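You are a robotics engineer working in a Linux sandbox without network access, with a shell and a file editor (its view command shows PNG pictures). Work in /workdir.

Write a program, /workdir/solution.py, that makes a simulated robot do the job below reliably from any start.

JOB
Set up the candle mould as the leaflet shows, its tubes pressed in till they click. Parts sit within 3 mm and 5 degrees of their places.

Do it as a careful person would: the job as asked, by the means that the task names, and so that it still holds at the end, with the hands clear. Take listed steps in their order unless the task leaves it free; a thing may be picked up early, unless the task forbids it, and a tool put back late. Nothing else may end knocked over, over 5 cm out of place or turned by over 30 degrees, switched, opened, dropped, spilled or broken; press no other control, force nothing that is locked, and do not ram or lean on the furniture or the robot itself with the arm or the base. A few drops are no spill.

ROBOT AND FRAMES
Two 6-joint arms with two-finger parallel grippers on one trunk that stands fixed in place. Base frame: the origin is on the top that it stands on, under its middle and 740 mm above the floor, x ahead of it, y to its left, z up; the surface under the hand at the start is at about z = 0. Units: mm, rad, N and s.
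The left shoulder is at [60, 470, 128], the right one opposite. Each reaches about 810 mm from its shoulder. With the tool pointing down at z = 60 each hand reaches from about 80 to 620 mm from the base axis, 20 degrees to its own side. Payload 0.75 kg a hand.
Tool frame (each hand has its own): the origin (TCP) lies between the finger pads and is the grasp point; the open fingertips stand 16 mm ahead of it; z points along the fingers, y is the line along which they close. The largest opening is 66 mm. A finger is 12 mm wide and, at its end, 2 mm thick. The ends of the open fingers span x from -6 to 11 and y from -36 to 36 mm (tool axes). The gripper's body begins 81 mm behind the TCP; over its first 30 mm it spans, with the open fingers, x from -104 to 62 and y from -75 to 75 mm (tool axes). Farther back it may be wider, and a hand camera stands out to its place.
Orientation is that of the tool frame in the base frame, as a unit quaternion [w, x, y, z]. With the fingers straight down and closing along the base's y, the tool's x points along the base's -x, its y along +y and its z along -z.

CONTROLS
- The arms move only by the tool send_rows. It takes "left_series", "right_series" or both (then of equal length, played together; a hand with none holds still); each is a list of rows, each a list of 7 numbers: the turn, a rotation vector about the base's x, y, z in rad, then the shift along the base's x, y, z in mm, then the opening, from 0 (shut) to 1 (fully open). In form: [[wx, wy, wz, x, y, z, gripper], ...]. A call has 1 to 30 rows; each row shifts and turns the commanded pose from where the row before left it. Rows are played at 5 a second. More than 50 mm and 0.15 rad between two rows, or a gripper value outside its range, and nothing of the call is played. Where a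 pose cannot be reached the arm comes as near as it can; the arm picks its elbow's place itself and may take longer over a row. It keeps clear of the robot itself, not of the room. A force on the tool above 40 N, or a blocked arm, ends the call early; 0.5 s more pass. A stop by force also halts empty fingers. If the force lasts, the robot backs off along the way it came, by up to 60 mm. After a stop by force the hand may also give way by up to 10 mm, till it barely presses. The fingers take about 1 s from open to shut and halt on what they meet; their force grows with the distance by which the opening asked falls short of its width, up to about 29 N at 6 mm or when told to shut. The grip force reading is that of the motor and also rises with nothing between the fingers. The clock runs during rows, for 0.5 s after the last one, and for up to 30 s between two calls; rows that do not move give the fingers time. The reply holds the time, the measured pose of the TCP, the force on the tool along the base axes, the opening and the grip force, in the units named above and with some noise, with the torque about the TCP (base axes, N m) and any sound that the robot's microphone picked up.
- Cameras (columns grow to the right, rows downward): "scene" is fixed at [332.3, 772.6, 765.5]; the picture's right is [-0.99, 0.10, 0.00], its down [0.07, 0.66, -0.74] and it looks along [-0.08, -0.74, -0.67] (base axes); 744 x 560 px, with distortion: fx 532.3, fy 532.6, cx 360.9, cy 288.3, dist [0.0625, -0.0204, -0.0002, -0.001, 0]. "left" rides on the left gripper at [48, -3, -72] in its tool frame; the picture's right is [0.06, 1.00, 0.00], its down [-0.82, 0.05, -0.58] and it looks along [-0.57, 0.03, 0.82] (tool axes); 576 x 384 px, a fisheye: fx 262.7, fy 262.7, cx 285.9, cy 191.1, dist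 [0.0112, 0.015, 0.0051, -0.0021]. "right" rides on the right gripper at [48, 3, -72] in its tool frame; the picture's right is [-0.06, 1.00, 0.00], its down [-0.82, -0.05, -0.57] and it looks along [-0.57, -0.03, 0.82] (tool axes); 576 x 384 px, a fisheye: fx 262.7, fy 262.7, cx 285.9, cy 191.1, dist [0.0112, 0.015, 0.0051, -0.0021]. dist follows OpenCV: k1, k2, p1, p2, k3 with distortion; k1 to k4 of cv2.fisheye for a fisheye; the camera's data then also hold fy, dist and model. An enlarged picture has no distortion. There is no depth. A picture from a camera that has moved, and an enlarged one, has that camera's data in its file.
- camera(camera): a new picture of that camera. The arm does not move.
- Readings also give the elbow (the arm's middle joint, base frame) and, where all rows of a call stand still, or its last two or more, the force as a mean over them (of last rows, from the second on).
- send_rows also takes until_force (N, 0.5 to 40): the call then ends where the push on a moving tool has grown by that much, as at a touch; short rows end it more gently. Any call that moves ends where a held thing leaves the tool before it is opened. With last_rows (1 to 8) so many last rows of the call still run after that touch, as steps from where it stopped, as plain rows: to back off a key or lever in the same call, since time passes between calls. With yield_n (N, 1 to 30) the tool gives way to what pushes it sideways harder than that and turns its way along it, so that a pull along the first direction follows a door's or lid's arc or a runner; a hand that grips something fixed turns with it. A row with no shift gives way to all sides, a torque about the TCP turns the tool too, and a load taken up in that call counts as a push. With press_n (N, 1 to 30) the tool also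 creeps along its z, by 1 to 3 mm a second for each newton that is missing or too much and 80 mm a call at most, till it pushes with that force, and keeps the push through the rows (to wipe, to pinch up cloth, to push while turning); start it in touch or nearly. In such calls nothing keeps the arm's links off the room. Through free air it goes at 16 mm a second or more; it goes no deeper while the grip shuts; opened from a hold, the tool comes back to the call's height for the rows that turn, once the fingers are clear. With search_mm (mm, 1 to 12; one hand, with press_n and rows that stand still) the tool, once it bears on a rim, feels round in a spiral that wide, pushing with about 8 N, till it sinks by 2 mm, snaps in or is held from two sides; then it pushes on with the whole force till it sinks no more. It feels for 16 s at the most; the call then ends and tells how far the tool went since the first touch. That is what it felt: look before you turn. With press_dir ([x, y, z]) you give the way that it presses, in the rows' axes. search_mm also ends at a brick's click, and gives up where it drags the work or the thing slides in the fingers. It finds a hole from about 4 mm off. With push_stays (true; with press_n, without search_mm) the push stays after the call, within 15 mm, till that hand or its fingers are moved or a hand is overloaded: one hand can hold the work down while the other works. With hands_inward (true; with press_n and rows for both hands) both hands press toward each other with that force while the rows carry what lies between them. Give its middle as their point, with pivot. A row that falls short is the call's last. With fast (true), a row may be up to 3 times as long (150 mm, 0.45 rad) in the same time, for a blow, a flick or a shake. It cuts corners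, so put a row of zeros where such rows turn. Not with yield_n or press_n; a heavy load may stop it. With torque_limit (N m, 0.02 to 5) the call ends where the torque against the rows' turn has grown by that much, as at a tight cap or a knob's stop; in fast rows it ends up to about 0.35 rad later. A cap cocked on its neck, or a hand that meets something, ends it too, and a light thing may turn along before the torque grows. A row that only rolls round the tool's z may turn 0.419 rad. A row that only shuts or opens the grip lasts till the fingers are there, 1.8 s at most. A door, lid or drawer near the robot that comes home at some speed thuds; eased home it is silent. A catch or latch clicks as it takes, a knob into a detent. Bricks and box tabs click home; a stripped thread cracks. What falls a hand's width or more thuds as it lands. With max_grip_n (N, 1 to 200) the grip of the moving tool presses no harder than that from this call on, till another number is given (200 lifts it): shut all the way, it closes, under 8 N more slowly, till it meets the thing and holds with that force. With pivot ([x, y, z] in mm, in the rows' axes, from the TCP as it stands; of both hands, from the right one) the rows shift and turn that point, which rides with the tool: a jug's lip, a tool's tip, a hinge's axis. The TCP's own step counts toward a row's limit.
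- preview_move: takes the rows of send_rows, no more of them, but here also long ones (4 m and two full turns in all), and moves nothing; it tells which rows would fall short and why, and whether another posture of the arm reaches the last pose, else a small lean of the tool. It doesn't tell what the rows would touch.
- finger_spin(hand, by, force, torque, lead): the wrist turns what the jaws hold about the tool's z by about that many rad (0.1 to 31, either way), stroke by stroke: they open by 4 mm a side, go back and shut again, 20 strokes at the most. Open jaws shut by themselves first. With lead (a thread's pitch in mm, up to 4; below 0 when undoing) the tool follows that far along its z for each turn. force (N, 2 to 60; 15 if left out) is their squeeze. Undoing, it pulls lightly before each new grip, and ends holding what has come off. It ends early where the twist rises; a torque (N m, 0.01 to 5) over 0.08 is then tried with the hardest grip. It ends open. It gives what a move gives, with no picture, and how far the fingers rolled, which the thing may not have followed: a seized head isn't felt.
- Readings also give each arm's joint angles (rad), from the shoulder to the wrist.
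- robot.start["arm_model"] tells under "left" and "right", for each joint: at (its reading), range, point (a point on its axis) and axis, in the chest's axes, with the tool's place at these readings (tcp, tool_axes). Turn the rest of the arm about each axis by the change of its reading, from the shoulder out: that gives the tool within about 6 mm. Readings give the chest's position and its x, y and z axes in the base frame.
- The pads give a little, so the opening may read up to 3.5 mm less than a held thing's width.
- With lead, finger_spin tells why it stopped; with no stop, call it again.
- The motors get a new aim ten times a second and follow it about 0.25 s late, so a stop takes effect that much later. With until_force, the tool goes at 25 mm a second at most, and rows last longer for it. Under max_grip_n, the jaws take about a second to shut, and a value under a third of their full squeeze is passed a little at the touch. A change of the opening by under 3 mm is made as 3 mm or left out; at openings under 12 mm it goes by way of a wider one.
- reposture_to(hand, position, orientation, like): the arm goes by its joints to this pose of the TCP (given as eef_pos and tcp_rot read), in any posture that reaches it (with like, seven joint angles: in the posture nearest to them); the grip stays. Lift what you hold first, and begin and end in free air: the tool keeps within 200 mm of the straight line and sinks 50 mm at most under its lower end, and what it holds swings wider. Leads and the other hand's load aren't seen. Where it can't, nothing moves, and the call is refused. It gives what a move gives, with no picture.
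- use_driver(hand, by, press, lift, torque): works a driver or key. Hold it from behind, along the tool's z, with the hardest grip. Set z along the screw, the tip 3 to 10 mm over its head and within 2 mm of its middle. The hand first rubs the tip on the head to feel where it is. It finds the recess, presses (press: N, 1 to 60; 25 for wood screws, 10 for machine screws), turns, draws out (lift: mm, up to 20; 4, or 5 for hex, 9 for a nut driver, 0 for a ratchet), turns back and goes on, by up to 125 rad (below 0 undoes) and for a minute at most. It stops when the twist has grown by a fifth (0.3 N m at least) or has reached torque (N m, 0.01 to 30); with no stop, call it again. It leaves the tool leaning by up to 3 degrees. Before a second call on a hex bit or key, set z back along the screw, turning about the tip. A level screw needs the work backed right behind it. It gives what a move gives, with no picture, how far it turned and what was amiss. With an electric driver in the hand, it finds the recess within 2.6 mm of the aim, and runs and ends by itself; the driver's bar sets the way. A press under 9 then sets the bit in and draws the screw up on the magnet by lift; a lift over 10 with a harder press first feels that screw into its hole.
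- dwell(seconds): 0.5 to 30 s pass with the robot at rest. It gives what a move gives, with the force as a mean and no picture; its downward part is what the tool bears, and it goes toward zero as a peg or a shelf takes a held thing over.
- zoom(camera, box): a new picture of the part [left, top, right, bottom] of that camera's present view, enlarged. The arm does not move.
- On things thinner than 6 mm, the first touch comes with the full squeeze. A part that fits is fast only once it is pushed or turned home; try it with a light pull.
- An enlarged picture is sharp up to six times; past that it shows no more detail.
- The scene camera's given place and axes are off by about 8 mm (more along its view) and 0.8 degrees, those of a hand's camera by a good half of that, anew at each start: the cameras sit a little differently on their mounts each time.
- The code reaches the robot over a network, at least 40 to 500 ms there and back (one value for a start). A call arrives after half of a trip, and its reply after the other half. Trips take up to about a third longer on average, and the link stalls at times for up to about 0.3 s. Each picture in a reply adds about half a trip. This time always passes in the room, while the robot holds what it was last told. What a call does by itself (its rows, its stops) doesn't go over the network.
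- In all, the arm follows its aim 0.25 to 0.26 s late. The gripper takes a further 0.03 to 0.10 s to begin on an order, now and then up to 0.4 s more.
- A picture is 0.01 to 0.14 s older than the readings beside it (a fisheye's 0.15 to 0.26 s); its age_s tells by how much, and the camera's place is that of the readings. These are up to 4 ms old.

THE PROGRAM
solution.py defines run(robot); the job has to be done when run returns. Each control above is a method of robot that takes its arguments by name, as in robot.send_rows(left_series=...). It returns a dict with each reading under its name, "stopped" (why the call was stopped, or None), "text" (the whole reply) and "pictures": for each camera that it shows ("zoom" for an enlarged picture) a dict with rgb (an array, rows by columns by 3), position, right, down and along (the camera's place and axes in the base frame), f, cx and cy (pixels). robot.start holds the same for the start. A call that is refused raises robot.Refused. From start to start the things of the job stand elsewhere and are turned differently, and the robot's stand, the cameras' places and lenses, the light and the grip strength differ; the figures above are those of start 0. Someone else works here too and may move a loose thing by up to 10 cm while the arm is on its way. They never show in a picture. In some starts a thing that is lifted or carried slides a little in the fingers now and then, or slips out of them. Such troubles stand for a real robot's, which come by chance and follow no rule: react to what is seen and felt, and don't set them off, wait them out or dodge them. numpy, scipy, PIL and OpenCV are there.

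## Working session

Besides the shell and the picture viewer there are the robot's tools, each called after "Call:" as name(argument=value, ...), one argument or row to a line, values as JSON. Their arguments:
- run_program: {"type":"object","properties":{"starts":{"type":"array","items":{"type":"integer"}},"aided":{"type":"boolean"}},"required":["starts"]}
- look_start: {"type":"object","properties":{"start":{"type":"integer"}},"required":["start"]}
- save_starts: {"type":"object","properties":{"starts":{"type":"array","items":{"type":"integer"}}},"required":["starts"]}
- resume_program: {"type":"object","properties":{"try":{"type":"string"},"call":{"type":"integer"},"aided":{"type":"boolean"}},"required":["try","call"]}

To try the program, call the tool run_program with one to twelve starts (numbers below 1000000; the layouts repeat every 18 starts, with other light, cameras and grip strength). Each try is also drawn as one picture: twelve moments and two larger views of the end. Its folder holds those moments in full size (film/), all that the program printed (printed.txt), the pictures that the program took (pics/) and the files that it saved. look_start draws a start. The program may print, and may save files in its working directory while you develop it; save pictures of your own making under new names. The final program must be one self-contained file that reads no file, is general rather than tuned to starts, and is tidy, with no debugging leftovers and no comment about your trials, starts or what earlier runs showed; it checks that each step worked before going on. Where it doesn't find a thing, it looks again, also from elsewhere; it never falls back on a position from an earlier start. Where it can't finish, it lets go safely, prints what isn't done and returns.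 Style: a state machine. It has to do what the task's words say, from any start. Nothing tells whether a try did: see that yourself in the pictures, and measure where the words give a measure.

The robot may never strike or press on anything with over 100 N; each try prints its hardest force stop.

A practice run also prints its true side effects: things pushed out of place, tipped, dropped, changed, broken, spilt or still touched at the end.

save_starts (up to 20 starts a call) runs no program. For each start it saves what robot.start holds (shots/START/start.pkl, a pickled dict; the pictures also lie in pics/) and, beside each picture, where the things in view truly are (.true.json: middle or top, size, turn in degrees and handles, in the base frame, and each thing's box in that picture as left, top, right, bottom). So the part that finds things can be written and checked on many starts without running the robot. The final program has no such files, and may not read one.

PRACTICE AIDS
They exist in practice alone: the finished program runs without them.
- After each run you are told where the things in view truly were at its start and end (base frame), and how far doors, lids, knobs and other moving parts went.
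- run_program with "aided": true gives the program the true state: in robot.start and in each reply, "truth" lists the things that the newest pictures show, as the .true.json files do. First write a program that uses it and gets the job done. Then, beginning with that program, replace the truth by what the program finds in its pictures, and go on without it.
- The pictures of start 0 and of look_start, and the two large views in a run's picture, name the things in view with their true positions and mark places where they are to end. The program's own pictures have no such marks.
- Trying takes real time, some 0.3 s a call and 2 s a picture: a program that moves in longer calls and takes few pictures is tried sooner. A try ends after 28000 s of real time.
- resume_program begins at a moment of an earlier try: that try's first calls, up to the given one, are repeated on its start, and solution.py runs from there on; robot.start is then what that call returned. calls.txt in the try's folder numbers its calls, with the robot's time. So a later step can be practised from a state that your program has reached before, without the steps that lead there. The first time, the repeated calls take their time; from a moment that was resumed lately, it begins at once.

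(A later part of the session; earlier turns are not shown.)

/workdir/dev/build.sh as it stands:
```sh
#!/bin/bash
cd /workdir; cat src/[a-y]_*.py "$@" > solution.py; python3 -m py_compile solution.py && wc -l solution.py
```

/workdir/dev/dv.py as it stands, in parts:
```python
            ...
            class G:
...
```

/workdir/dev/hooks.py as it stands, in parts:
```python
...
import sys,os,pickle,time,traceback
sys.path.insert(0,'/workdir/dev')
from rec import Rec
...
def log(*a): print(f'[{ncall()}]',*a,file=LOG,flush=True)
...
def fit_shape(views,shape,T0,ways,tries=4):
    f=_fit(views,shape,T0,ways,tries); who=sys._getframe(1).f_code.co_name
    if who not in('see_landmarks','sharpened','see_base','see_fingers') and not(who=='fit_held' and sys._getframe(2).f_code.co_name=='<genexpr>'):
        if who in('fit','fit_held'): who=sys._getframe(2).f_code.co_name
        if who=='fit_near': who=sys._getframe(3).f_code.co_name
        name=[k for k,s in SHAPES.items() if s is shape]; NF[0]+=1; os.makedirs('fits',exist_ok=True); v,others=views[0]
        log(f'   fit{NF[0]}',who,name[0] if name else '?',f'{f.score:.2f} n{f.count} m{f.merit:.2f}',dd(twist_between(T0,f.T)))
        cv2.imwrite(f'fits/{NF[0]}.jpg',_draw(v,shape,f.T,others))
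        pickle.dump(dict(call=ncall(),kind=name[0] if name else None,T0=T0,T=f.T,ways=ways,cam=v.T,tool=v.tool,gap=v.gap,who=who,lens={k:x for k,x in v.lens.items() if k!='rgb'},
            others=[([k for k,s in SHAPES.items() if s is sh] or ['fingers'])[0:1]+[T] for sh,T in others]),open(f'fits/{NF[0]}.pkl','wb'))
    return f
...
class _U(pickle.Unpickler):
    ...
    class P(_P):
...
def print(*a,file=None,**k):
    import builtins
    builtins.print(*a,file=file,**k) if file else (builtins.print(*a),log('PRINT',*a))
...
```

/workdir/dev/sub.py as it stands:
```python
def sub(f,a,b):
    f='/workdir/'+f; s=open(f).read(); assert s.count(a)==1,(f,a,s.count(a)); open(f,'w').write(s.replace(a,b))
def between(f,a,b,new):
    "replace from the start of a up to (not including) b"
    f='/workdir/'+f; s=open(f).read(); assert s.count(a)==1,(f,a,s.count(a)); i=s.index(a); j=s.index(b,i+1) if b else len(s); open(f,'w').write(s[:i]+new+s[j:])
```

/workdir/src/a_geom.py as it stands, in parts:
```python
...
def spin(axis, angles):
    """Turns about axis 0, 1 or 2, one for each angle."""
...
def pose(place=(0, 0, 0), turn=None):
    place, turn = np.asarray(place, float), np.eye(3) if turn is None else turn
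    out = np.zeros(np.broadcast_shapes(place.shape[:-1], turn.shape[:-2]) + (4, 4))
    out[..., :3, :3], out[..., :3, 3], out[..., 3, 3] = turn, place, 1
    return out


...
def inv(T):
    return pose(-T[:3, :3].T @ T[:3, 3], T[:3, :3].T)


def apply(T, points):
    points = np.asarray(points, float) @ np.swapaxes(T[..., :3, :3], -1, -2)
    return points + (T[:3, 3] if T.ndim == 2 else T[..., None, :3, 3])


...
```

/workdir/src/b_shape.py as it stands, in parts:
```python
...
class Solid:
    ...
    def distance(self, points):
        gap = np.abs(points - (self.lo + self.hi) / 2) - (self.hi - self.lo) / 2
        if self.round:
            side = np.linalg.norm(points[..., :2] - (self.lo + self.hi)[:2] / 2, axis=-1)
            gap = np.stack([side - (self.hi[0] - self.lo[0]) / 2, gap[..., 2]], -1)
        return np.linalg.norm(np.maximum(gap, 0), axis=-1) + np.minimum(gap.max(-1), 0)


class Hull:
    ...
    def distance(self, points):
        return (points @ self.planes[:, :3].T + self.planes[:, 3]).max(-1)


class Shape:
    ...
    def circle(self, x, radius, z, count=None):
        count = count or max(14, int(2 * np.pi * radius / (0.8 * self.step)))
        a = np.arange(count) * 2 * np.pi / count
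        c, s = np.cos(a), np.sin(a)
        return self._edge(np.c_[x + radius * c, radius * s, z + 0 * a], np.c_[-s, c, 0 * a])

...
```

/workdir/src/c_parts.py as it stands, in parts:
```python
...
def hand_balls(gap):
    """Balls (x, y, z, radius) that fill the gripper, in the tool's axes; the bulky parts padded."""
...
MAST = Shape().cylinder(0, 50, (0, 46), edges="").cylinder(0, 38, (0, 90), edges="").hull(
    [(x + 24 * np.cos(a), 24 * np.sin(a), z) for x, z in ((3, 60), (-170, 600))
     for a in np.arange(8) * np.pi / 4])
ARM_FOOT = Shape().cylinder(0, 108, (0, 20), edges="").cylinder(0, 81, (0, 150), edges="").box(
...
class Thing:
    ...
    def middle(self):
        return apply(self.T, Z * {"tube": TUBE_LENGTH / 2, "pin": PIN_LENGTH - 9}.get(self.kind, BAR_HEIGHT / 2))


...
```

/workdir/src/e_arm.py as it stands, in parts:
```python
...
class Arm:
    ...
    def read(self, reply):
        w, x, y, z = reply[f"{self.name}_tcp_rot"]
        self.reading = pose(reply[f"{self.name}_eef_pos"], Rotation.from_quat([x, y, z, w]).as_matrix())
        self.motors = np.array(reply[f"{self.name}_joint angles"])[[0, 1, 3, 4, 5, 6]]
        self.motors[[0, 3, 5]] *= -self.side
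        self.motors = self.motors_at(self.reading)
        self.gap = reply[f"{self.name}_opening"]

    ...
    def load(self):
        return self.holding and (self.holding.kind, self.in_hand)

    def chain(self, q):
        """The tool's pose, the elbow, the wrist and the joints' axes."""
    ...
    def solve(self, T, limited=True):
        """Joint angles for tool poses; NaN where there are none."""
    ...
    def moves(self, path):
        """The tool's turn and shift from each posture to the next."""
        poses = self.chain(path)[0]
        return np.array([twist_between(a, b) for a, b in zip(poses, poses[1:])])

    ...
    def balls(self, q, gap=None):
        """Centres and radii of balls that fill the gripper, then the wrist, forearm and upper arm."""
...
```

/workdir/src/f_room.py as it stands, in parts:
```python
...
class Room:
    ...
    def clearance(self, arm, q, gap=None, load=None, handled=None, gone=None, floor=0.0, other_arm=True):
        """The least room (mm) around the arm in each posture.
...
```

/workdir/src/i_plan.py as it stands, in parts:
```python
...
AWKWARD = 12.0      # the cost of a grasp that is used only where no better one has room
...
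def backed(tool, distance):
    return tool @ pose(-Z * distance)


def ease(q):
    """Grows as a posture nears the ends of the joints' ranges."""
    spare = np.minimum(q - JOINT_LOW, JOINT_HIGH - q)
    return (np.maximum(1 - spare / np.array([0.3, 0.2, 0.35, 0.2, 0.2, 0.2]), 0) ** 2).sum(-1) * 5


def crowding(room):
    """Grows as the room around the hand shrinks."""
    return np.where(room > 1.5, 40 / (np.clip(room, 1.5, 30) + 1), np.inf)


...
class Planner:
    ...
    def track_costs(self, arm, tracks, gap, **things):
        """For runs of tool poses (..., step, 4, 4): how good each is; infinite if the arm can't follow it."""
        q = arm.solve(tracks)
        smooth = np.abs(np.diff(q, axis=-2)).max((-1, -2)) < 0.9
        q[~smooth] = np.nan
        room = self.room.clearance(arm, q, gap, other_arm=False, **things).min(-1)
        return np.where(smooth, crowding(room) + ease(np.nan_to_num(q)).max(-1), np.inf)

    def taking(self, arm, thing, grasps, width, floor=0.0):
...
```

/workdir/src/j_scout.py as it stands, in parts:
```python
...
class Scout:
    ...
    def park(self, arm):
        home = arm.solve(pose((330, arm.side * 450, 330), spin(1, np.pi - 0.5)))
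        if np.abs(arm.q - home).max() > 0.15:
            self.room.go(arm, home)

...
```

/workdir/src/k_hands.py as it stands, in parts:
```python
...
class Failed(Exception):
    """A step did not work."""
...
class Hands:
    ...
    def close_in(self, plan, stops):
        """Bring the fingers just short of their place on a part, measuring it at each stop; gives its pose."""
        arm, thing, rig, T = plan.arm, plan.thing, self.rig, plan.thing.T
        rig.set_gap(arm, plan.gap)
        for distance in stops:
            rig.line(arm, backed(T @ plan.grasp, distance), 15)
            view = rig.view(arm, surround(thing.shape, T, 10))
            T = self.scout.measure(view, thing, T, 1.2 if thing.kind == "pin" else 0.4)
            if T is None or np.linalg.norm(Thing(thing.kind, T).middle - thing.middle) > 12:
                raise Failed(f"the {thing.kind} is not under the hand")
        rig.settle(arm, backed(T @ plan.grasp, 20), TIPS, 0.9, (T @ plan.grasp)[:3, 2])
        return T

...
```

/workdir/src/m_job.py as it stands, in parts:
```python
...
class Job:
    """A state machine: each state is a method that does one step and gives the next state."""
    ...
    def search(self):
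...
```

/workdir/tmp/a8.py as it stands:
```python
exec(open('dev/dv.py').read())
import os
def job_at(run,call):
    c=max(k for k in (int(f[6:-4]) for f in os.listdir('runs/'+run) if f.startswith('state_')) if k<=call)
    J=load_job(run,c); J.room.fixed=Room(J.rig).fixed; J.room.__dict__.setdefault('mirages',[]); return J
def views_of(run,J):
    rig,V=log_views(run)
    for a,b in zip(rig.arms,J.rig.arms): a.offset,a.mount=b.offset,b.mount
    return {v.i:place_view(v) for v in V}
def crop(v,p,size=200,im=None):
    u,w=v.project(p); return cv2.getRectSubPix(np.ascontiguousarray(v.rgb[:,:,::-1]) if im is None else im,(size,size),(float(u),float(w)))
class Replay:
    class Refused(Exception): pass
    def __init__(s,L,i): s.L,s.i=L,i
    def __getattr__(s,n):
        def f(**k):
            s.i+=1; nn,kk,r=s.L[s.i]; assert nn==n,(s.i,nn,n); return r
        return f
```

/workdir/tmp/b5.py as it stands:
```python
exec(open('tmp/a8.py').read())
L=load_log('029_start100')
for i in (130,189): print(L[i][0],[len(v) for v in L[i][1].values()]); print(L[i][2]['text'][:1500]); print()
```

```bash
cd /workdir && cat > dev/x8.py <<'EOF'


def run(robot):
    import pickle
    J=Job(robot); rig,room=J.rig,J.room; arm=rig.arms[0]; J.scout.park(rig.arms[1])
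    rng=np.random.default_rng(1); out=[]
    def clr(q): return room.clearance(arm,q,floor=-500)
    home=arm.q
    while len(out)<900:
        n=4000
        T=pose(rng.uniform((-50,-420,15),(330,520,350),(n,3)), spin(2,rng.uniform(0,6.3,n))@spin(1,np.pi-rng.uniform(0,1.7,n))@spin(2,rng.uniform(0,6.3,n)))
        q=arm.solve(T); c=clr(q); q=q[(c>-25)&(c<-5)]
        for g in q:
            s=np.linspace(0,1,200); P=home+np.outer(s,g-home); c=clr(P)
            k=np.argmax(c<50)
            if k<30 or (c[k:]>58).any() or arm.balls(P)[0][...,2].min()<5: continue
            path=np.vstack([np.linspace(home,P[k],8),np.linspace(P[k],g,23)[1:]])
            rows=[[*map(float,m),1.0] for m in arm.moves(path)]
            try: r=robot.preview_move(left_series=rows)
            except robot.Refused as e: out.append((path,'REFUSED '+str(e))); continue
            out.append((path,r['text']))
    pickle.dump(out,open('prev.pkl','wb')); print(out[0][1]); print(out[1][1]); print(out[2][1])
EOF
dev/build.sh dev/x8.py
```

```text
2409 solution.py
```

Call:
run_program(
  starts=[100],
)

```text
start 100: the program ran to its end; ended at 402 s after 907 calls; force stops 0; side effects: none; picture: runs/030_start100/film.png
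truly, at the start (base frame, mm): pouring pan middle [47.0, -281.0, 13.0], turned -1.0 degrees; wick bar middle [343.0, -187.0, 9.0], turned 110.0 degrees; wick pin middle [296.0, 208.0, 79.0], turned -79.0 degrees; wick pin middle [308.0, 149.0, 79.0], turned -79.0 degrees; wick pin middle [320.0, 90.0, 79.0], turned -79.0 degrees; mould tube middle [66.0, 152.0, 14.0], turned 167.0 degrees; mould tube middle [180.0, 339.0, 14.0], turned -118.0 degrees; mould tube middle [311.0, -21.0, 14.0], turned -157.0 degrees; pin block middle [306.0, 149.0, 25.0], turned -79.0 degrees; tube block middle [180.0, 220.0, 11.0], turned -90.0 degrees
truly, at the end (base frame, mm): pouring pan middle [47.0, -281.0, 13.0], turned -1.0 degrees; wick bar middle [343.0, -187.0, 9.0], turned 110.0 degrees; wick pin middle [296.0, 208.0, 79.0], turned -79.0 degrees; wick pin middle [308.0, 149.0, 79.0], turned -79.0 degrees; wick pin middle [320.0, 90.0, 79.0], turned -79.0 degrees; mould tube middle [66.0, 152.0, 14.0], turned 167.0 degrees; mould tube middle [180.0, 339.0, 14.0], turned -118.0 degrees; mould tube middle [311.0, -21.0, 14.0], turned -157.0 degrees; pin block middle [306.0, 149.0, 25.0], turned -79.0 degrees; tube block middle [180.0, 220.0, 11.0], turned -90.0 degrees
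left hand would fall short: row 25, 26, 27, 28, 29 (row 25: the arm would meet the robot's body; short by 7.0 mm and 0.035 rad; no clear posture reaches the last pose from here; it does with the tool turned by [0.0, 0.14, -0.227] rad about the base axes)
left hand would fall short: row 27, 28, 29 (row 27: the arm would meet the robot's body; short by 5.0 mm and 0.0 rad; no clear posture reaches the last pose from here)
left hand would fall short: row 25, 26, 27, 28, 29 (row 25: the arm would meet the robot's body; short by 6.0 mm and 0.052 rad; no clear posture reaches the last pose from here)
```

```bash
cd /workdir && cat > tmp/b6.py <<'EOF'
exec(open('tmp/a8.py').read())
import re,collections
out=pickle.load(open('runs/030_start100/prev.pkl','rb'))
J=job_at('029_start100',100); arm=J.rig.arms[0]; room=J.room
print(collections.Counter(re.sub(r'[\d.,\[\]-]+','',t)[:10]+'|'+(re.search(r'\(row \d+: ([^;]*)',t) or [0,''])[1] for p,t in out))
names=['hand']*(len(hand_balls(66)))+['w150','wrist']+[f'f{i}' for i in range(7)]+[f'u{i}' for i in range(5)]
nh=len(hand_balls(66))
for i in range(nh): names[i]='finger' if i<nh-19 else 'body%d'%(i-nh+19)
def parts(q):
    c,r=arm.balls(q,66); res={}
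    for nm,(sh,T) in zip(('mast','footL','footR'),room.fixed):
        g=sh.distance(apply(inv(T),c))-r
        if nm=='footL': g[-5:]=999
        k=g.argmin(); res[nm]=(g[k],names[k],c[k])
    g=np.linalg.norm(c[:nh,None]-c[None,-5:],axis=-1)-r[:nh,None]-r[-5:]; k=np.unravel_index(g.argmin(),g.shape); res['upper']=(g[k],names[k[0]],c[k[0]])
    return res
B=[];N=[]
for p,t in out:
    m=re.search(r"\(row (\d+): the arm would meet the robot's body; short by ([\d.]+)",t)
    if m:
        k=int(m[1]); q=p[k]; R=parts(q); nm=min(R,key=lambda n:R[n][0]); B.append((nm,*R[nm],float(m[2]),k,q,p[k-1]))
    elif 'short' not in t: R=parts(p[-1]); nm=min(R,key=lambda n:R[n][0]); N.append((nm,*R[nm]))
pickle.dump((B,N),open('tmp/bn.pkl','wb'))
for nm in ('mast','footL','footR','upper'):
    for pt in sorted({b[2] for b in B if b[0]==nm}):
        g=np.array([b[1] for b in B if b[0]==nm and b[2]==pt]); print(nm,pt,len(g),np.percentile(g,[0,25,50,75,100]).round())
    print(nm,'never',len([n for n in N if n[0]==nm]))
EOF
python3 tmp/b6.py
```

```text
Counter({"left hand |the arm would meet the robot's body": 649, 'every row |': 257})
mast body0 1 [-1. -1. -1. -1. -1.]
mast body12 11 [-20.  -8.  -6.  -4.   0.]
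mast body14 29 [-15.  -9.  -7.  -5.   4.]
mast body15 2 [-8. -8. -8. -8. -7.]
mast body17 51 [-20. -14. -12.  -9.  -5.]
mast body18 56 [-26. -18. -15. -10.   3.]
mast body5 27 [-16. -10.  -6.  -4.   1.]
mast body6 26 [-16.  -7.  -6.  -4.   2.]
mast f0 29 [-19.  -9.  -2.   1.   9.]
mast f1 19 [-5. -1.  4.  7. 11.]
mast finger 165 [-13.  -6.  -3.  -1.   5.]
mast w150 5 [-12.  -8.  -5.  -3.   1.]
mast wrist 45 [-40. -25. -22. -17.  -2.]
mast never 89
footL body12 11 [-11.  -1.   4.   8.  20.]
footL body14 24 [-18.  -6.   2.  14.  27.]
footL body17 6 [-20. -12.   0.   8.  16.]
footL body18 5 [-19. -15. -14.  -3.  10.]
footL body5 10 [-19.  -4.  -2.   2.   7.]
footL body6 17 [-23. -12.  -4.   1.   9.]
footL finger 109 [-25.  -9.  -1.  14.  30.]
footL never 167
footR never 0
upper body18 1 [-4. -4. -4. -4. -4.]
upper never 1
```

```bash
cd /workdir && cat > tmp/b7.py <<'EOF'
exec(open('tmp/a8.py').read())
B,N=pickle.load(open('tmp/bn.pkl','rb'))
J=job_at('029_start100',100); arm=J.rig.arms[0]
im=np.full((600,1500,3),255,np.uint8)
def col(g): return (0,0,255) if g>12 else (0,160,255) if g>2 else (0,160,0) if g>-8 else (255,0,0)
for b in B:
    if b[0]=='footL':
        c=b[3]-(60,470,0); r=np.hypot(*c[:2]); 
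        cv2.circle(im,(int(250-c[1]*1.4),int(400-c[0]*1.4)),3,col(b[1]),-1)
        cv2.circle(im,(int(520+r*2),int(550-c[2]*2)),3,col(b[1]),-1)
    if b[0]=='mast':
        c=b[3]; cv2.circle(im,(int(1200+np.hypot(c[0]+max(c[2]-60,0)*0.32,c[1])*2),int(590-c[2]*1.6)),3,col(b[1]),-1)
for n in N:
    if n[0]=='footL':
        c=n[3]-(60,470,0); r=np.hypot(*c[:2]); cv2.circle(im,(int(250-c[1]*1.4),int(400-c[0]*1.4)),2,(0,0,0),-1); cv2.circle(im,(int(520+r*2),int(550-c[2]*2)),2,(0,0,0),-1)
cv2.circle(im,(250,400),int(81*1.4),(0,0,0),1); cv2.circle(im,(250,400),int(108*1.4),(0,0,0),1)
cv2.polylines(im,[np.int32([(520,250),(682,250),(682,510),(736,510),(736,550),(520,550)])],True,(0,0,0))
cv2.imwrite('tmp/m1.png',im)
for b in sorted([b for b in B if b[0]=='footL'],key=lambda b:-b[1])[:14]: c=b[3]-(60,470,0); print(round(b[1]),b[2],c.round(),round(np.hypot(*c[:2])),b[4],b[6].round(2))
for b in sorted([b for b in B if b[0]=='mast'],key=lambda b:-b[1])[:12]: print(round(b[1]),b[2],b[3].round(),b[4],b[6].round(2))
EOF
python3 tmp/b7.py
```

```text
30 finger [ 86. -88. 120.] 123 4.0 [-1.   -0.27  2.48 -0.06  1.35 -0.44]
30 finger [108. -31.  67.] 112 3.0 [-0.27 -0.2   2.44 -0.15  1.41 -0.29]
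28 finger [109.  13.  73.] 110 4.0 [-0.1  -0.01  2.37  0.11  1.47  1.62]
28 finger [109. -18.  68.] 110 3.0 [ 0.28  0.05  2.39 -0.28  1.48  1.69]
28 finger [ 51. -97.  66.] 110 4.0 [-1.29  0.11  2.33  0.17  1.51 -1.8 ]
27 finger [   4. -109.   67.] 109 4.0 [-1.76  0.12  2.33 -0.04  1.65  0.08]
27 body14 [-51. 106. 176.] 118 4.0 [ 1.88 -0.34  2.49  0.16  1.4  -0.09]
26 finger [ -62. -101.  122.] 119 8.0 [-2.04 -0.23  2.46 -0.04  1.31 -1.33]
25 finger [106.  15.  71.] 107 7.0 [-0.24  0.05  2.38  0.19  1.49  1.57]
25 finger [118.  -8. 104.] 119 3.0 [-0.02 -0.21  2.5  -0.28  1.35 -0.26]
25 finger [102.  70.  41.] 124 3.0 [ 0.92  0.28  2.29 -0.28  1.73  0.82]
25 finger [  59. -102.  127.] 118 4.0 [-1.45 -0.13  2.46  0.24  1.43  1.99]
24 finger [ -32. -108.   44.] 113 6.0 [-2.01  0.14  2.35  0.21  1.47  0.6 ]
24 finger [ -51. -118.   34.] 128 4.0 [-2.14 -0.03  2.43  0.21  1.48 -0.98]
11 f1 [  8.  13. 278.] 7.0 [-1.68  0.76  0.94  0.88  0.76  2.72]
10 f1 [  0.   6. 304.] 4.0 [-1.7   0.79  0.74  0.95  0.51  2.57]
9 f0 [ 11. -16. 258.] 6.0 [-1.67  0.71  1.1  -0.02  0.88 -2.56]
8 f0 [ -6. -15. 309.] 6.0 [-1.71  0.68  0.95  0.6   1.29 -2.27]
8 f0 [-11. -21. 312.] 3.0 [-1.71  0.71  0.87  1.09  1.04  2.31]
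8 f1 [ 16. -17. 233.] 4.0 [-1.66  0.94  0.74  0.71  1.13  1.71]
8 f1 [ -0.  -5. 299.] 3.0 [-1.7   0.87  0.6   0.12  1.39 -1.8 ]
8 f1 [  4.  -9. 281.] 6.0 [-1.69  0.89  0.64  0.26  0.58 -2.62]
7 f0 [  6. -15. 265.] 5.0 [-1.68  0.7   1.09  0.52  1.45  2.8 ]
6 f1 [  9.  -5. 262.] 8.0 [-1.68  0.86  0.8   0.08  0.85 -1.87]
5 f1 [ 19.   7. 228.] 7.0 [-1.66  0.83  1.03  0.83  0.76 -0.56]
5 f1 [ 13.   8. 245.] 3.0 [-1.67  0.81  0.99  1.21  1.1  -1.73]
```

View /workdir/tmp/m1.png

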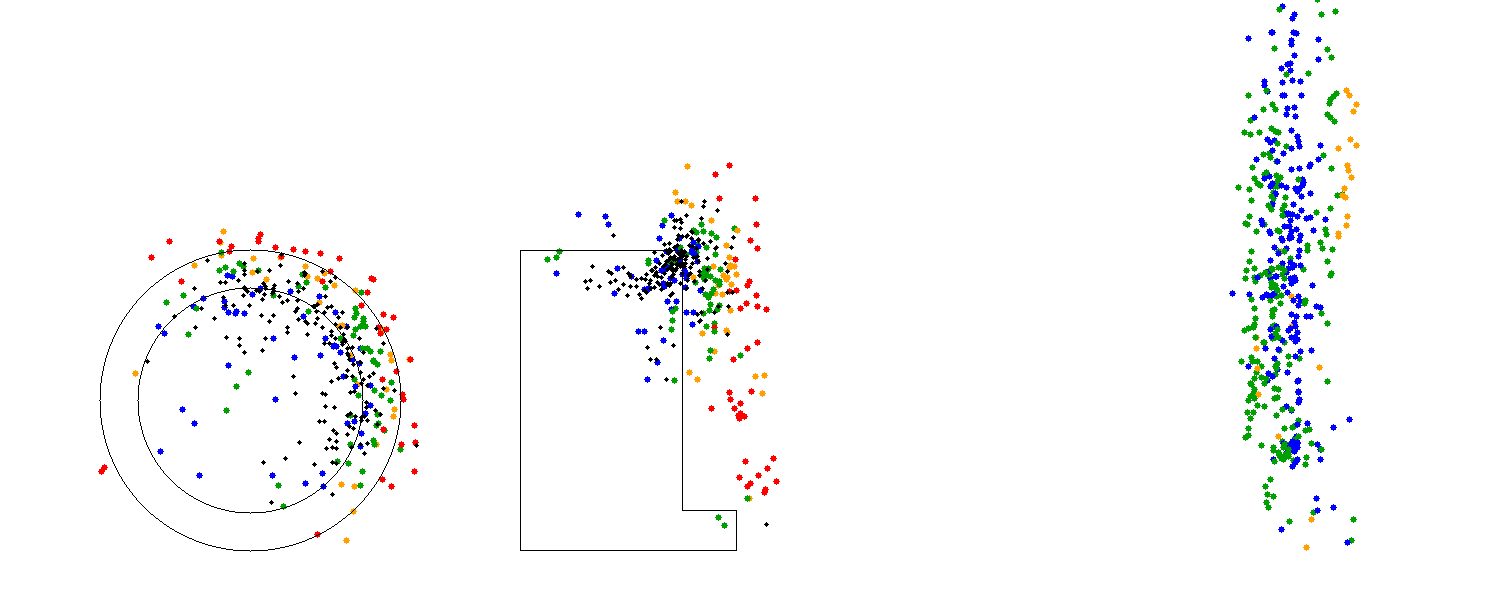

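```bash
cd /workdir && cat > tmp/b8.py <<'EOF'
exec(open('tmp/a8.py').read())
B,N=pickle.load(open('tmp/bn.pkl','rb')); out=pickle.load(open('runs/030_start100/prev.pkl','rb'))
J=job_at('029_start100',100); arm=J.rig.arms[0]
Q=np.array([b[6] for b in B if b[0]=='footL']); G=np.array([b[1] for b in B if b[0]=='footL'])
OK=np.array([b[7] for b in B if b[0]=='footL']+[p[-1] for p,t in out if 'short' not in t])
Q=np.vstack([Q,[(-0.913,-0.513,2.733,0.042,0.859,-0.41)]]); G=np.r_[G,99]
k=np.argsort(-G)[:40]
for i in k:
    T=arm.chain(Q[i])[0]; Wf=inv(pose((60,470,0),spin(2,Q[i][0])))@T
    print(round(G[i]),Q[i][1:].round(2),'tcp',Wf[:3,3].round(),'z',Wf[:3,2].round(2),'x',Wf[:3,0].round(2))
EOF
python3 tmp/b8.py
```

```text
99 [-0.51  2.73  0.04  0.86 -0.41] tcp [156.   6.  38.] z [ 0.06  0.03 -1.  ] x [-0.93 -0.37 -0.07]
30 [-0.27  2.48 -0.06  1.35 -0.44] tcp [138. -12.  73.] z [-0.4  -0.06 -0.91] x [-0.81 -0.44  0.39]
30 [-0.2   2.44 -0.15  1.41 -0.29] tcp [137. -29.  74.] z [-0.49 -0.14 -0.86] x [-0.81 -0.31  0.51]
28 [-0.01  2.37  0.11  1.47  1.62] tcp [143.  21.  63.] z [-0.63  0.11 -0.77] x [0.12 0.99 0.04]
28 [ 0.05  2.39 -0.28  1.48  1.69] tcp [135. -55.  57.] z [-0.67 -0.27 -0.69] x [-0.12  0.96 -0.26]
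28 [ 0.11  2.33  0.17  1.51 -1.8 ] tcp [142.  33.  54.] z [-0.72  0.17 -0.68] x [ 0.03 -0.96 -0.27]
27 [ 0.12  2.33 -0.04  1.65  0.08] tcp [122.  -9.  73.] z [-0.82 -0.04 -0.57] x [-0.58  0.08  0.81]
27 [-0.34  2.49  0.16  1.4  -0.09] tcp [130.  31.  86.] z [-0.39  0.16 -0.91] x [-0.92 -0.06  0.39]
26 [-0.23  2.46 -0.04  1.31 -1.33] tcp [149.  -7.  67.] z [-0.39 -0.03 -0.92] x [-0.2  -0.97  0.12]
25 [0.05 2.38 0.19 1.49 1.57] tcp [134.  37.  57.] z [-0.69  0.19 -0.7 ] x [0.14 0.98 0.12]
25 [-0.21  2.5  -0.28  1.35 -0.26] tcp [133. -54.  67.] z [-0.44 -0.27 -0.86] x [-0.8  -0.3   0.51]
25 [ 0.28  2.29 -0.28  1.73  0.82] tcp [126. -55.  73.] z [-0.88 -0.27 -0.38] x [-0.45  0.73  0.51]
25 [-0.13  2.46  0.24  1.43  1.99] tcp [126.  47.  67.] z [-0.56  0.23 -0.8 ] x [ 0.48  0.87 -0.08]
24 [0.14 2.35 0.21 1.47 0.6 ] tcp [139.  42.  44.] z [-0.72  0.21 -0.67] x [-0.47  0.57  0.68]
24 [-0.03  2.43  0.21  1.48 -0.98] tcp [123.  42.  65.] z [-0.65  0.21 -0.73] x [-0.54 -0.8   0.25]
23 [-0.48  2.52 -0.17  1.44  0.14] tcp [116. -34.  99.] z [-0.33 -0.17 -0.93] x [-0.94  0.11  0.31]
23 [-0.25  2.47  0.28  1.5  -0.04] tcp [120.  54.  91.] z [-0.51  0.27 -0.81] x [-0.85 -0.02  0.53]
23 [ 0.21  2.3  -0.05  1.63  0.95] tcp [131. -10.  60.] z [-0.84 -0.05 -0.54] x [-0.35  0.81  0.47]
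23 [ 0.07  2.38 -0.32  1.77  1.15] tcp [104. -62. 105.] z [-0.84 -0.31 -0.44] x [-0.42  0.89  0.17]
23 [ 0.43  2.48 -0.71  1.65  2.44] tcp [  97. -130.   65.] z [-0.76 -0.65 -0.09] x [-0.28  0.45 -0.85]
22 [-0.24  2.5   0.25  1.41  2.1 ] tcp [122.  48.  76.] z [-0.48  0.24 -0.84] x [ 0.57  0.82 -0.09]
22 [-0.23  2.49  0.04  1.41  0.03] tcp [120.   8.  71.] z [-0.5   0.04 -0.86] x [-0.86  0.03  0.5 ]
20 [-0.32  2.56  0.31  1.21  0.53] tcp [144.  56.  62.] z [-0.27  0.28 -0.92] x [-0.72  0.58  0.39]
20 [-0.23  2.58 -0.44  1.28  0.19] tcp [123. -81.  59.] z [-0.41 -0.4  -0.82] x [-0.9   0.06  0.42]
20 [-0.29  2.53 -0.03  1.16 -1.19] tcp [157.  -5.  55.] z [-0.25 -0.03 -0.97] x [-0.34 -0.93  0.11]
17 [-0.44  2.56 -0.08  1.22  0.83] tcp [142. -14.  73.] z [-0.2  -0.07 -0.98] x [-0.69  0.72  0.09]
17 [-0.42  2.65  0.15  1.02  0.44] tcp [148.  26.  45.] z [-0.11  0.13 -0.99] x [-0.86  0.49  0.16]
16 [-0.32  2.64 -0.64  1.32  0.29] tcp [ 111. -116.   79.] z [-0.35 -0.58 -0.74] x [-0.93  0.09  0.37]
16 [-0.44  2.58  0.05  1.18 -2.49] tcp [143.   9.  67.] z [-0.18  0.05 -0.98] x [ 0.77 -0.62 -0.17]
15 [-0.    2.45  0.28  1.35 -2.46] tcp [133.  53.  43.] z [-0.58  0.27 -0.77] x [ 0.47 -0.66 -0.59]
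15 [ 0.09  2.44 -0.33  1.68  1.21] tcp [ 92. -65.  87.] z [-0.83 -0.32 -0.44] x [-0.42  0.9   0.14]
15 [-0.49  2.54 -0.07  1.22 -1.21] tcp [152. -13.  86.] z [-0.13 -0.06 -0.99] x [-0.32 -0.94  0.1 ]
15 [-0.64  2.6  -0.21  1.32 -2.44] tcp [121. -41.  97.] z [-0.12 -0.2  -0.97] x [ 0.8  -0.59  0.02]
14 [-0.03  2.57 -0.54  1.24 -0.13] tcp [126. -97.  37.] z [-0.48 -0.49 -0.73] x [-0.71 -0.28  0.65]
14 [-0.34  2.6  -0.33  1.28  1.03] tcp [116. -62.  63.] z [-0.36 -0.31 -0.88] x [-0.64  0.77 -0.01]
14 [-0.16  2.55  0.39  1.27 -0.03] tcp [127.  73.  51.] z [-0.44  0.36 -0.82] x [-0.86  0.09  0.5 ]
14 [-0.51  2.7  -0.01  0.95  0.64] tcp [148.  -2.  44.] z [-0.01 -0.01 -1.  ] x [-0.81  0.59 -0.  ]
14 [ 0.11  2.41 -0.35  1.77  0.86] tcp [ 95. -66. 101.] z [-0.86 -0.33 -0.38] x [-0.48  0.76  0.44]
14 [ 0.28  2.64 -1.01  1.47  0.57] tcp [ 107. -168.   64.] z [-0.5  -0.84 -0.22] x [-0.67  0.22  0.71]
14 [-0.48  2.55 -0.1   1.35  0.04] tcp [124. -20.  87.] z [-0.27 -0.1  -0.96] x [-0.96  0.01  0.27]
```

```bash
cd /workdir && cat >> tmp/b8.py <<'EOF'
print('---')
def gaps(Q,z,n=None):
    c,r=arm.balls(Q,66); c,r=c[:,:-12],r[:-12]
    return (np.linalg.norm(c-(60,470,z),axis=-1)-r).min(1)
Q=Q[G>-3]; Q1=Q[:-1]
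OKf=OK[np.linalg.norm(arm.chain(OK)[0][:,:2,3]-(60,470),axis=1)<220]
for z in range(-20,101,10):
    g=gaps(Q1,z); c,r=arm.balls(Q[-1:],46); real=(np.linalg.norm(c[:,:-12]-(60,470,z),axis=-1)-r[:-12]).min()
    R=np.percentile(g,97); print(z,np.percentile(g,[0,25,50,75,97,100]).round(),'real',round(real),'ok postures inside',(gaps(OKf,z)<R).mean().round(2))
EOF
python3 tmp/b8.py | sed -n '/---/,$p'
```

```text
---
-20 [114. 134. 140. 143. 151. 169.] real 149 ok postures inside 0.59
-10 [110. 128. 134. 137. 145. 160.] real 143 ok postures inside 0.63
0 [107. 123. 129. 132. 139. 151.] real 138 ok postures inside 0.67
10 [104. 119. 124. 126. 133. 145.] real 132 ok postures inside 0.69
20 [101. 115. 119. 122. 129. 140.] real 125 ok postures inside 0.76
30 [ 97. 112. 115. 118. 124. 135.] real 118 ok postures inside 0.82
40 [ 92. 108. 111. 114. 120. 131.] real 113 ok postures inside 0.88
50 [ 88. 104. 108. 112. 118. 127.] real 107 ok postures inside 0.94
60 [ 85. 101. 105. 110. 116. 123.] real 102 ok postures inside 0.96
70 [ 81.  98. 103. 108. 116. 120.] real 98 ok postures inside 0.98
80 [ 71.  95. 100. 107. 113. 123.] real 95 ok postures inside 0.95
90 [ 62.  91.  98. 106. 116. 126.] real 92 ok postures inside 0.98
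100 [ 52.  88.  95. 106. 119. 128.] real 91 ok postures inside 0.98
```

```bash
cd /workdir && cat >> tmp/b8.py <<'EOF'
print('+++')
T=arm.chain(Q)[0]; To=arm.chain(OKf)[0]
def dist(T,t0,t1,z0,z1):
    P=apply(T,np.outer(np.linspace(t0,t1,12),Z))-(60,470,0)
    P[...,2]-=np.clip(P[...,2],z0,z1); return np.linalg.norm(P,axis=-1).min(1)
res=[]
for t0 in range(-60,21,10):
  for t1 in range(-160,t0+1,20):
    for z0 in range(-20,120,20):
      for z1 in range(z0,160,10):
        d=dist(T,t0,t1,z0,z1); res.append((np.subtract(*np.percentile(d,[90,20])),t0,t1,z0,z1))
for r in sorted(res)[:8]:
    d=dist(T,*r[1:]); print(np.round(r,1),np.percentile(d,[0,10,25,50,75,97,100]).round(),'real',d[-1].round(),np.percentile(dist(To,*r[1:]),[0,2,10,50]).round())
EOF
python3 tmp/b8.py | sed -n '/+++/,$p'
```

```text
+++
[  17.2  -30.  -160.   -20.    10. ] [145. 160. 166. 174. 179. 198. 225.] real 165.0 [143. 149. 160. 178.]
[  17.2  -30.  -160.     0.    10. ] [145. 160. 166. 174. 179. 198. 225.] real 165.0 [143. 149. 160. 178.]
[  17.2  -30.  -140.   -20.    10. ] [145. 160. 166. 174. 179. 198. 225.] real 165.0 [143. 149. 160. 178.]
[  17.2  -30.  -140.     0.    10. ] [145. 160. 166. 174. 179. 198. 225.] real 165.0 [143. 149. 160. 178.]
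[  17.2  -30.  -120.   -20.    10. ] [145. 160. 166. 174. 179. 198. 225.] real 165.0 [143. 149. 160. 178.]
[  17.2  -30.  -120.     0.    10. ] [145. 160. 166. 174. 179. 198. 225.] real 165.0 [143. 149. 160. 178.]
[  17.2  -30.  -100.   -20.    10. ] [145. 160. 166. 174. 179. 198. 225.] real 165.0 [143. 149. 160. 178.]
[  17.2  -30.  -100.     0.    10. ] [145. 160. 166. 174. 179. 198. 225.] real 165.0 [143. 149. 160. 178.]
```

```bash
cd /workdir && cat > tmp/e1.py <<'EOF'
import sys; sys.path.insert(0,'/workdir/dev')
from sub import *
sub('src/c_parts.py','''    [(x + 24 * np.cos(a), 24 * np.sin(a), z) for x, z in ((3, 60), (-170, 600))
''','''    [(x + r * np.cos(a), r * np.sin(a), z) for x, z, r in ((3, 60, 24), (-42, 200, 34), (-170, 600, 34))
''')
sub('src/i_plan.py','''        return np.where(smooth, crowding(room) + ease(np.nan_to_num(q)).max(-1), np.inf)
''','''        near_foot = np.linalg.norm(backed(tracks, 30)[..., :3, 3] - arm.shoulder * (1, 1, 0), axis=-1).min(-1) < 190
        return np.where(smooth, crowding(room) + ease(np.nan_to_num(q)).max(-1) + AWKWARD * near_foot, np.inf)
''')
sub('src/k_hands.py','''                raise Failed(f"the {thing.kind} is not under the hand")
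''','''                self.room.mirages.append(Thing(thing.kind, thing.T))
                raise Failed(f"the {thing.kind} is not under the hand")
''')
EOF
python3 tmp/e1.py; cat tmp/mc.py; grep -n ">> take\|PRINT" runs/029_start100/out.txt | head -12 | cut -c1-160
```

```text
exec(open('tmp/a8.py').read())
RUNS={s%18:f'{b}_start{s}' for b,ss in (('024',range(72,78)),('025',range(78,84)),('026',range(84,90))) for s in ss}
def scenes(kind,n,seed=0):
    rng=np.random.default_rng(seed)
    for lay,run in RUNS.items():
        c=min(int(f[6:-4]) for f in os.listdir('runs/'+run) if f.startswith('state_'))
        for k in range(n):
            J=job_at(run,c); R=J.room; P=J.planner
            if lay==10: R.things=[t for t in R.things if t.kind not in('tube','leaflet')]+[t for t in true_things(10) if t.kind in('tube','leaflet')]
            if lay in(6,11): R.things=[t for t in R.things if t.kind!='tube']+[t for t in true_things(lay) if t.kind=='tube']
            for kd,slots in ORDER:
                ths=R.all(kd); rng.shuffle(ths); sl=list(rng.permutation(slots)); m=len(slots) if kd!=kind else rng.integers(len(slots))
                for t,s in list(zip(ths,sl))[:m]: t.T,t.slot=P.seat(kd,s),float(s)
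                if kd==kind: th=ths[m]; break
            a,b=th.middle[:2],R.one('base').middle[:2]; R.things.remove(th)
            while True:
                p=a+(b-a)*rng.uniform(0,1)**1.5+rng.normal(0,45,2); th.T=flat_pose(*p,rng.uniform(0,6.3))@RESTS[kind][rng.integers(len(RESTS[kind]))]
                pts=apply(th.T,np.vstack([th.shape.points,np.outer(np.arange(0,120,5),Z)*(kind in ROUND)]))
                if min(sh.distance(apply(inv(T),pts)).min() for sh,T in R.fixed+R.scenery())>(2 if kind=='pin' else 0): break
            R.things.append(th); yield lay,J,th
def mc(kind,n):
    out=[]
    for lay,J,th in scenes(kind,n):
        out.append(min([np.inf]+[p.cost for p in J.planner.plans(th,[0.0] if kind in('pan','bar') else J.due()[1])]))
    out=np.array(out); print(kind,'graspable',np.isfinite(out).mean().round(2),'cheap',(out<200).mean().round(2),len(out),flush=True); return out
if __name__=='__main__':
    for kind in sys.argv[1:]: mc(kind,6)
10:[50] >> take 133s c0 ('left', 'tube', array([310., -20.,  18.]), 0.0, np.float64(8.9), np.float64(45.9))
39:[82] >> take 209s c1 ('left', 'tube', array([ 65., 153.,  16.]), 60.0, np.float64(7.7), np.float64(45.9))
65:[116] >> take 285s c2 ('left', 'tube', array([179., 340.,  17.]), None, np.float64(210.9), np.float64(45.9))
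69:[130] PRINT take: the arm falls short of a pose
87:[142] >> take 344s c2 ('left', 'tube', array([179., 340.,  16.]), None, np.float64(213.9), np.float64(37.9))
98:[165] >> take 398s c2 ('left', 'tube', array([365., 390.,  16.]), -60.0, np.float64(12.7), np.float64(45.9))
119:[189] PRINT release: the arm falls short of a pose
138:[198] >> take 484s c3 ('right', 'pan', array([  48., -280.,   10.]), 0.0, np.float64(8.2), np.float64(66.0))
145:[210] PRINT carry: stopped in row 6 (right hand): the held thing left the tool; the commanded pose is now the measured one
167:[222] >> take 533s c3 ('right', 'pan', array([  54., -237.,   10.]), 0.0, np.float64(8.1), np.float64(66.0))
190:[246] >> take 584s c3 ('right', 'bar', array([ 344., -186.,   10.]), 0.0, np.float64(9.1), np.float64(36.1))
215:[279] >> take 653s c3 ('right', 'pin', array([320.,  91., 145.]), -60.0, np.float64(8.2), np.float64(35.6))
```

```bash
cd /workdir && cat > tmp/chaos.py <<'EOF'
{102:[('tube','drop',0.85),('pan','drop',0.7),('bar','drop',0.8)],103:[('tube','drop',0.7,1),('bar','drop',0.6),('pin','drop',0.7)],104:[('tube','drop',0.9,2),('pan','drop',0.85),('pin','drop',0.85)],
105:[('tube','drop',0.95),('pan','drop',0.6),('bar','drop',0.9)],106:[('tube','drop',0.6,1),('bar','drop',0.7),('pin','drop',0.75,1)],107:[('tube','drop',0.8,2),('pan','drop',0.8),('pin','drop',0.6,2)]}
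EOF
cat >> dev/hooks.py <<'EOF'
_slant=best_slant
def best_slant(views,room,kind,guesses):
    f=_slant(views,room,kind,guesses); log('   SLANT',kind,len(views),len(guesses),f'{f.score:.2f} n{f.count}',None if f.T is None else (Thing(kind,f.T).middle.round(),f.T[:3,2].round(2)))
    return f
EOF
python3 - <<'EOF'
import sys; sys.path.insert(0,'/workdir/dev')
from sub import *
sub('dev/hooks.py',"not in('see_landmarks','sharpened','see_base','see_fingers')","not in('see_landmarks','sharpened','see_base','see_fingers','best_slant')")
EOF
rm -rf runs/023_* runs/028_*; dev/build.sh dev/hooks.py dev/x7.py
```

```text
2530 solution.py
```

Call:
run_program(
  starts=[102,103,104,105,106,107],
)

```text
start 102: the program ran to its end; ended at 1131 s after 511 calls; force stops 0; side effects: none; picture: runs/031_start102/film.png
truly, at the start (base frame, mm): pouring pan middle [161.0, -269.0, 13.0], turned -110.0 degrees; wick bar middle [365.0, -290.0, 9.0], turned 147.0 degrees; wick pin middle [401.0, 260.0, 79.0], turned -90.0 degrees; wick pin middle [401.0, 200.0, 79.0], turned -90.0 degrees; wick pin middle [401.0, 140.0, 79.0], turned -90.0 degrees; mould tube middle [329.0, 270.0, 14.0], turned -178.0 degrees; mould tube middle [478.0, 259.0, 14.0], turned 144.0 degrees; mould tube middle [118.0, 41.0, 14.0], turned 3.0 degrees; pin block middle [400.0, 200.0, 25.0], turned -90.0 degrees; tube block middle [280.0, 220.0, 11.0], turned -90.0 degrees; leaflet middle [658.0, 0.0, 133.0], turned -93.0 degrees
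truly, at the end (base frame, mm): pouring pan middle [310.0, -51.0, 147.0], turned 90.0 degrees; wick bar middle [310.0, -51.0, 158.0], turned -90.0 degrees; wick pin middle [310.0, 9.0, 111.0], turned -60.0 degrees; wick pin middle [311.0, -52.0, 111.0], turned -59.0 degrees; wick pin middle [311.0, -111.0, 111.0], turned -105.0 degrees; mould tube middle [310.0, -50.0, 80.0], turned -31.0 degrees; mould tube middle [310.0, -110.0, 80.0], turned 73.0 degrees; mould tube middle [310.0, 10.0, 80.0], turned -140.0 degrees; tube block middle [280.0, 220.0, 11.0], turned -90.0 degrees; pin block middle [400.0, 200.0, 25.0], turned -90.0 degrees
carry: test: let go
choose: the tube is not where it was
carry: test: let go
carry: test: let go
take: the bar is not under the hand
The candle mould is set up.

start 103: the program ran to its end; ended at 1008 s after 498 calls; force stops 0; side effects: none; picture: runs/031_start103/film.png
truly, at the start (base frame, mm): pouring pan middle [125.0, -220.0, 13.0], turned -66.0 degrees; wick bar middle [366.0, -288.0, 9.0], turned -148.0 degrees; wick pin middle [370.0, 214.0, 79.0], turned -79.0 degrees; wick pin middle [381.0, 155.0, 79.0], turned -79.0 degrees; wick pin middle [392.0, 97.0, 79.0], turned -79.0 degrees; mould tube middle [510.0, 137.0, 14.0], turned -176.0 degrees; mould tube middle [117.0, 122.0, 14.0], turned 163.0 degrees; mould tube middle [375.0, 377.0, 14.0], turned 35.0 degrees; pin block middle [380.0, 156.0, 25.0], turned -79.0 degrees; tube block middle [280.0, 220.0, 11.0], turned -90.0 degrees; leaflet middle [671.0, -56.0, 133.0], turned -85.0 degrees
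truly, at the end (base frame, mm): pouring pan middle [311.0, -50.0, 147.0], turned -90.0 degrees; wick bar middle [311.0, -50.0, 158.0], turned 90.0 degrees; wick pin middle [311.0, -111.0, 111.0], turned -92.0 degrees; wick pin middle [311.0, 10.0, 111.0], turned -39.0 degrees; wick pin middle [310.0, -50.0, 111.0], turned -42.0 degrees; mould tube middle [310.0, -110.0, 80.0], turned 62.0 degrees; mould tube middle [310.0, 10.0, 80.0], turned 62.0 degrees; mould tube middle [310.0, -50.0, 80.0], turned -88.0 degrees; tube block middle [280.0, 220.0, 11.0], turned -90.0 degrees; pin block middle [376.0, 157.0, 25.0], turned -79.0 degrees
carry: test: let go
carry: test: let go
carry: test: let go
take: stopped in row 1 (right hand): the held thing left the tool; the commanded pose is now the measured one
The candle mould is set up.

start 104: the program ran to its end; ended at 1057 s after 499 calls; force stops 0; side effects: none; picture: runs/031_start104/film.png
truly, at the start (base frame, mm): pouring pan middle [161.0, -279.0, 13.0], turned -80.0 degrees; wick bar middle [359.0, -273.0, 9.0], turned 130.0 degrees; wick pin middle [383.0, 311.0, 79.0], turned -54.0 degrees; wick pin middle [418.0, 262.0, 79.0], turned -54.0 degrees; wick pin middle [453.0, 213.0, 79.0], turned -54.0 degrees; mould tube middle [417.0, 133.0, 14.0], turned 81.0 degrees; mould tube middle [186.0, 29.0, 14.0], turned -12.0 degrees; mould tube middle [243.0, 161.0, 14.0], turned 90.0 degrees; pin block middle [417.0, 262.0, 25.0], turned -54.0 degrees; tube block middle [230.0, 270.0, 11.0], turned -90.0 degrees; leaflet middle [632.0, -113.0, 133.0], turned -81.0 degrees
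truly, at the end (base frame, mm): pouring pan middle [259.0, -1.0, 147.0], turned -90.0 degrees; wick bar middle [260.0, 0.0, 158.0], turned -89.0 degrees; wick pin middle [260.0, -61.0, 111.0], turned 47.0 degrees; wick pin middle [258.0, 59.0, 111.0], turned -132.0 degrees; wick pin middle [259.0, -1.0, 111.0], turned -128.0 degrees; mould tube middle [260.0, 60.0, 80.0], turned 83.0 degrees; mould tube middle [260.0, -60.0, 80.0], turned 179.0 degrees; mould tube middle [260.0, 0.0, 80.0], turned -161.0 degrees; pin block middle [416.0, 260.0, 25.0], turned -55.0 degrees; tube block middle [230.0, 270.0, 11.0], turned -90.0 degrees
carry: test: let go
carry: test: let go
carry: test: let go
The candle mould is set up.

start 105: the program ran to its end; ended at 942 s after 467 calls; force stops 0; side effects: none; picture: runs/031_start105/film.png
truly, at the start (base frame, mm): pouring pan middle [299.0, -337.0, 13.0], turned -135.0 degrees; wick bar middle [501.0, -132.0, 9.0], turned 170.0 degrees; wick pin middle [380.0, 145.0, 79.0], turned -71.0 degrees; wick pin middle [399.0, 88.0, 79.0], turned -71.0 degrees; wick pin middle [418.0, 31.0, 79.0], turned -71.0 degrees; mould tube middle [169.0, 277.0, 14.0], turned 18.0 degrees; mould tube middle [160.0, -3.0, 14.0], turned -58.0 degrees; mould tube middle [495.0, 344.0, 14.0], turned 124.0 degrees; pin block middle [397.0, 88.0, 25.0], turned -71.0 degrees; tube block middle [280.0, 220.0, 11.0], turned -90.0 degrees; leaflet middle [713.0, -127.0, 133.0], turned -89.0 degrees
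truly, at the end (base frame, mm): pouring pan middle [311.0, -50.0, 147.0], turned 90.0 degrees; wick bar middle [312.0, -51.0, 158.0], turned -90.0 degrees; wick pin middle [311.0, 9.0, 111.0], turned -18.0 degrees; wick pin middle [312.0, -51.0, 111.0], turned -18.0 degrees; wick pin middle [312.0, -110.0, 111.0], turned -79.0 degrees; mould tube middle [310.0, -50.0, 80.0], turned 106.0 degrees; mould tube middle [310.0, -110.0, 80.0], turned 107.0 degrees; mould tube middle [310.0, 10.0, 80.0], turned 59.0 degrees; tube block middle [280.0, 220.0, 11.0], turned -90.0 degrees
carry: test: let go
choose: the tube is not where it was
carry: test: let go
carry: test: let go
The candle mould is set up.

start 106: the program ran to its end; ended at 699 s after 326 calls; force stops 0; side effects: none; picture: runs/031_start106/film.png
truly, at the start (base frame, mm): pouring pan middle [331.0, 244.0, 13.0], turned 112.0 degrees; wick bar middle [-17.0, 169.0, 9.0], turned 10.0 degrees; wick pin middle [57.0, -302.0, 79.0], turned 106.0 degrees; wick pin middle [41.0, -245.0, 79.0], turned 106.0 degrees; wick pin middle [24.0, -187.0, 79.0], turned 106.0 degrees; mould tube middle [210.0, -83.0, 14.0], turned 156.0 degrees; mould tube middle [355.0, -257.0, 14.0], turned -87.0 degrees; mould tube middle [317.0, 32.0, 14.0], turned 105.0 degrees; tube block middle [170.0, -270.0, 11.0], turned 90.0 degrees
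truly, at the end (base frame, mm): pouring pan middle [140.0, 0.0, 147.0], turned -90.0 degrees; wick bar middle [83.0, 0.0, 8.0], turned -93.0 degrees; wick pin middle [57.0, -302.0, 79.0], turned 106.0 degrees; wick pin middle [41.0, -245.0, 79.0], turned 106.0 degrees; wick pin middle [24.0, -187.0, 79.0], turned 106.0 degrees; mould tube middle [140.0, -60.0, 80.0], turned -34.0 degrees; mould tube middle [140.0, 0.0, 80.0], turned -91.0 degrees; mould tube middle [140.0, 60.0, 80.0], turned 39.0 degrees; tube block middle [170.0, -270.0, 11.0], turned 90.0 degrees
carry: test: let go
take: the tube is not under the hand
set_in: the pan does not go in
carry: test: let go
choose: no hand can take the bar
choose: no hand can take the bar
choose: no hand can take the bar
choose: no hand can take the bar
choose: no hand can take the bar
choose: no hand can take the bar
choose: no hand can take the bar
choose: no hand can take the bar
choose: no hand can take the bar
choose: no hand can take the bar
choose: no hand can take the bar
Not done: 1 bar(s) not set in, 3 pin(s) not set in

start 107: the program ran to its end; ended at 1220 s after 551 calls; force stops 0; side effects: none; picture: runs/031_start107/film.png
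truly, at the start (base frame, mm): pouring pan middle [190.0, -224.0, 13.0], turned 104.0 degrees; wick bar middle [432.0, -234.0, 9.0], turned -131.0 degrees; wick pin middle [470.0, 160.0, 79.0], turned -91.0 degrees; wick pin middle [469.0, 100.0, 79.0], turned -91.0 degrees; mould tube middle [401.0, 281.0, 14.0], turned 9.0 degrees; mould tube middle [209.0, 385.0, 14.0], turned -167.0 degrees; mould tube middle [382.0, -179.0, 14.0], turned 81.0 degrees; tube block middle [280.0, 220.0, 11.0], turned -90.0 degrees; pin block middle [468.0, 101.0, 25.0], turned -91.0 degrees; leaflet middle [666.0, 9.0, 133.0], turned -79.0 degrees
truly, at the end (base frame, mm): pouring pan middle [310.0, -49.0, 147.0], turned 90.0 degrees; wick bar middle [311.0, -48.0, 158.0], turned 90.0 degrees; wick pin middle [311.0, 12.0, 111.0], turned -79.0 degrees; wick pin middle [311.0, -48.0, 111.0], turned -77.0 degrees; wick pin middle [311.0, -108.0, 111.0], turned -78.0 degrees; mould tube middle [310.0, -50.0, 80.0], turned 3.0 degrees; mould tube middle [310.0, 10.0, 80.0], turned 4.0 degrees; mould tube middle [310.0, -110.0, 80.0], turned -178.0 degrees; tube block middle [280.0, 220.0, 11.0], turned -90.0 degrees
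take: the arm falls short of a pose
carry: stopped in row 11 (left hand): the held thing left the tool; the commanded pose is now the measured one
carry: test: let go
choose: the pan is not where it was
set_in: the pan has shifted in the fingers
carry: test: let go
The candle mould is set up.
```

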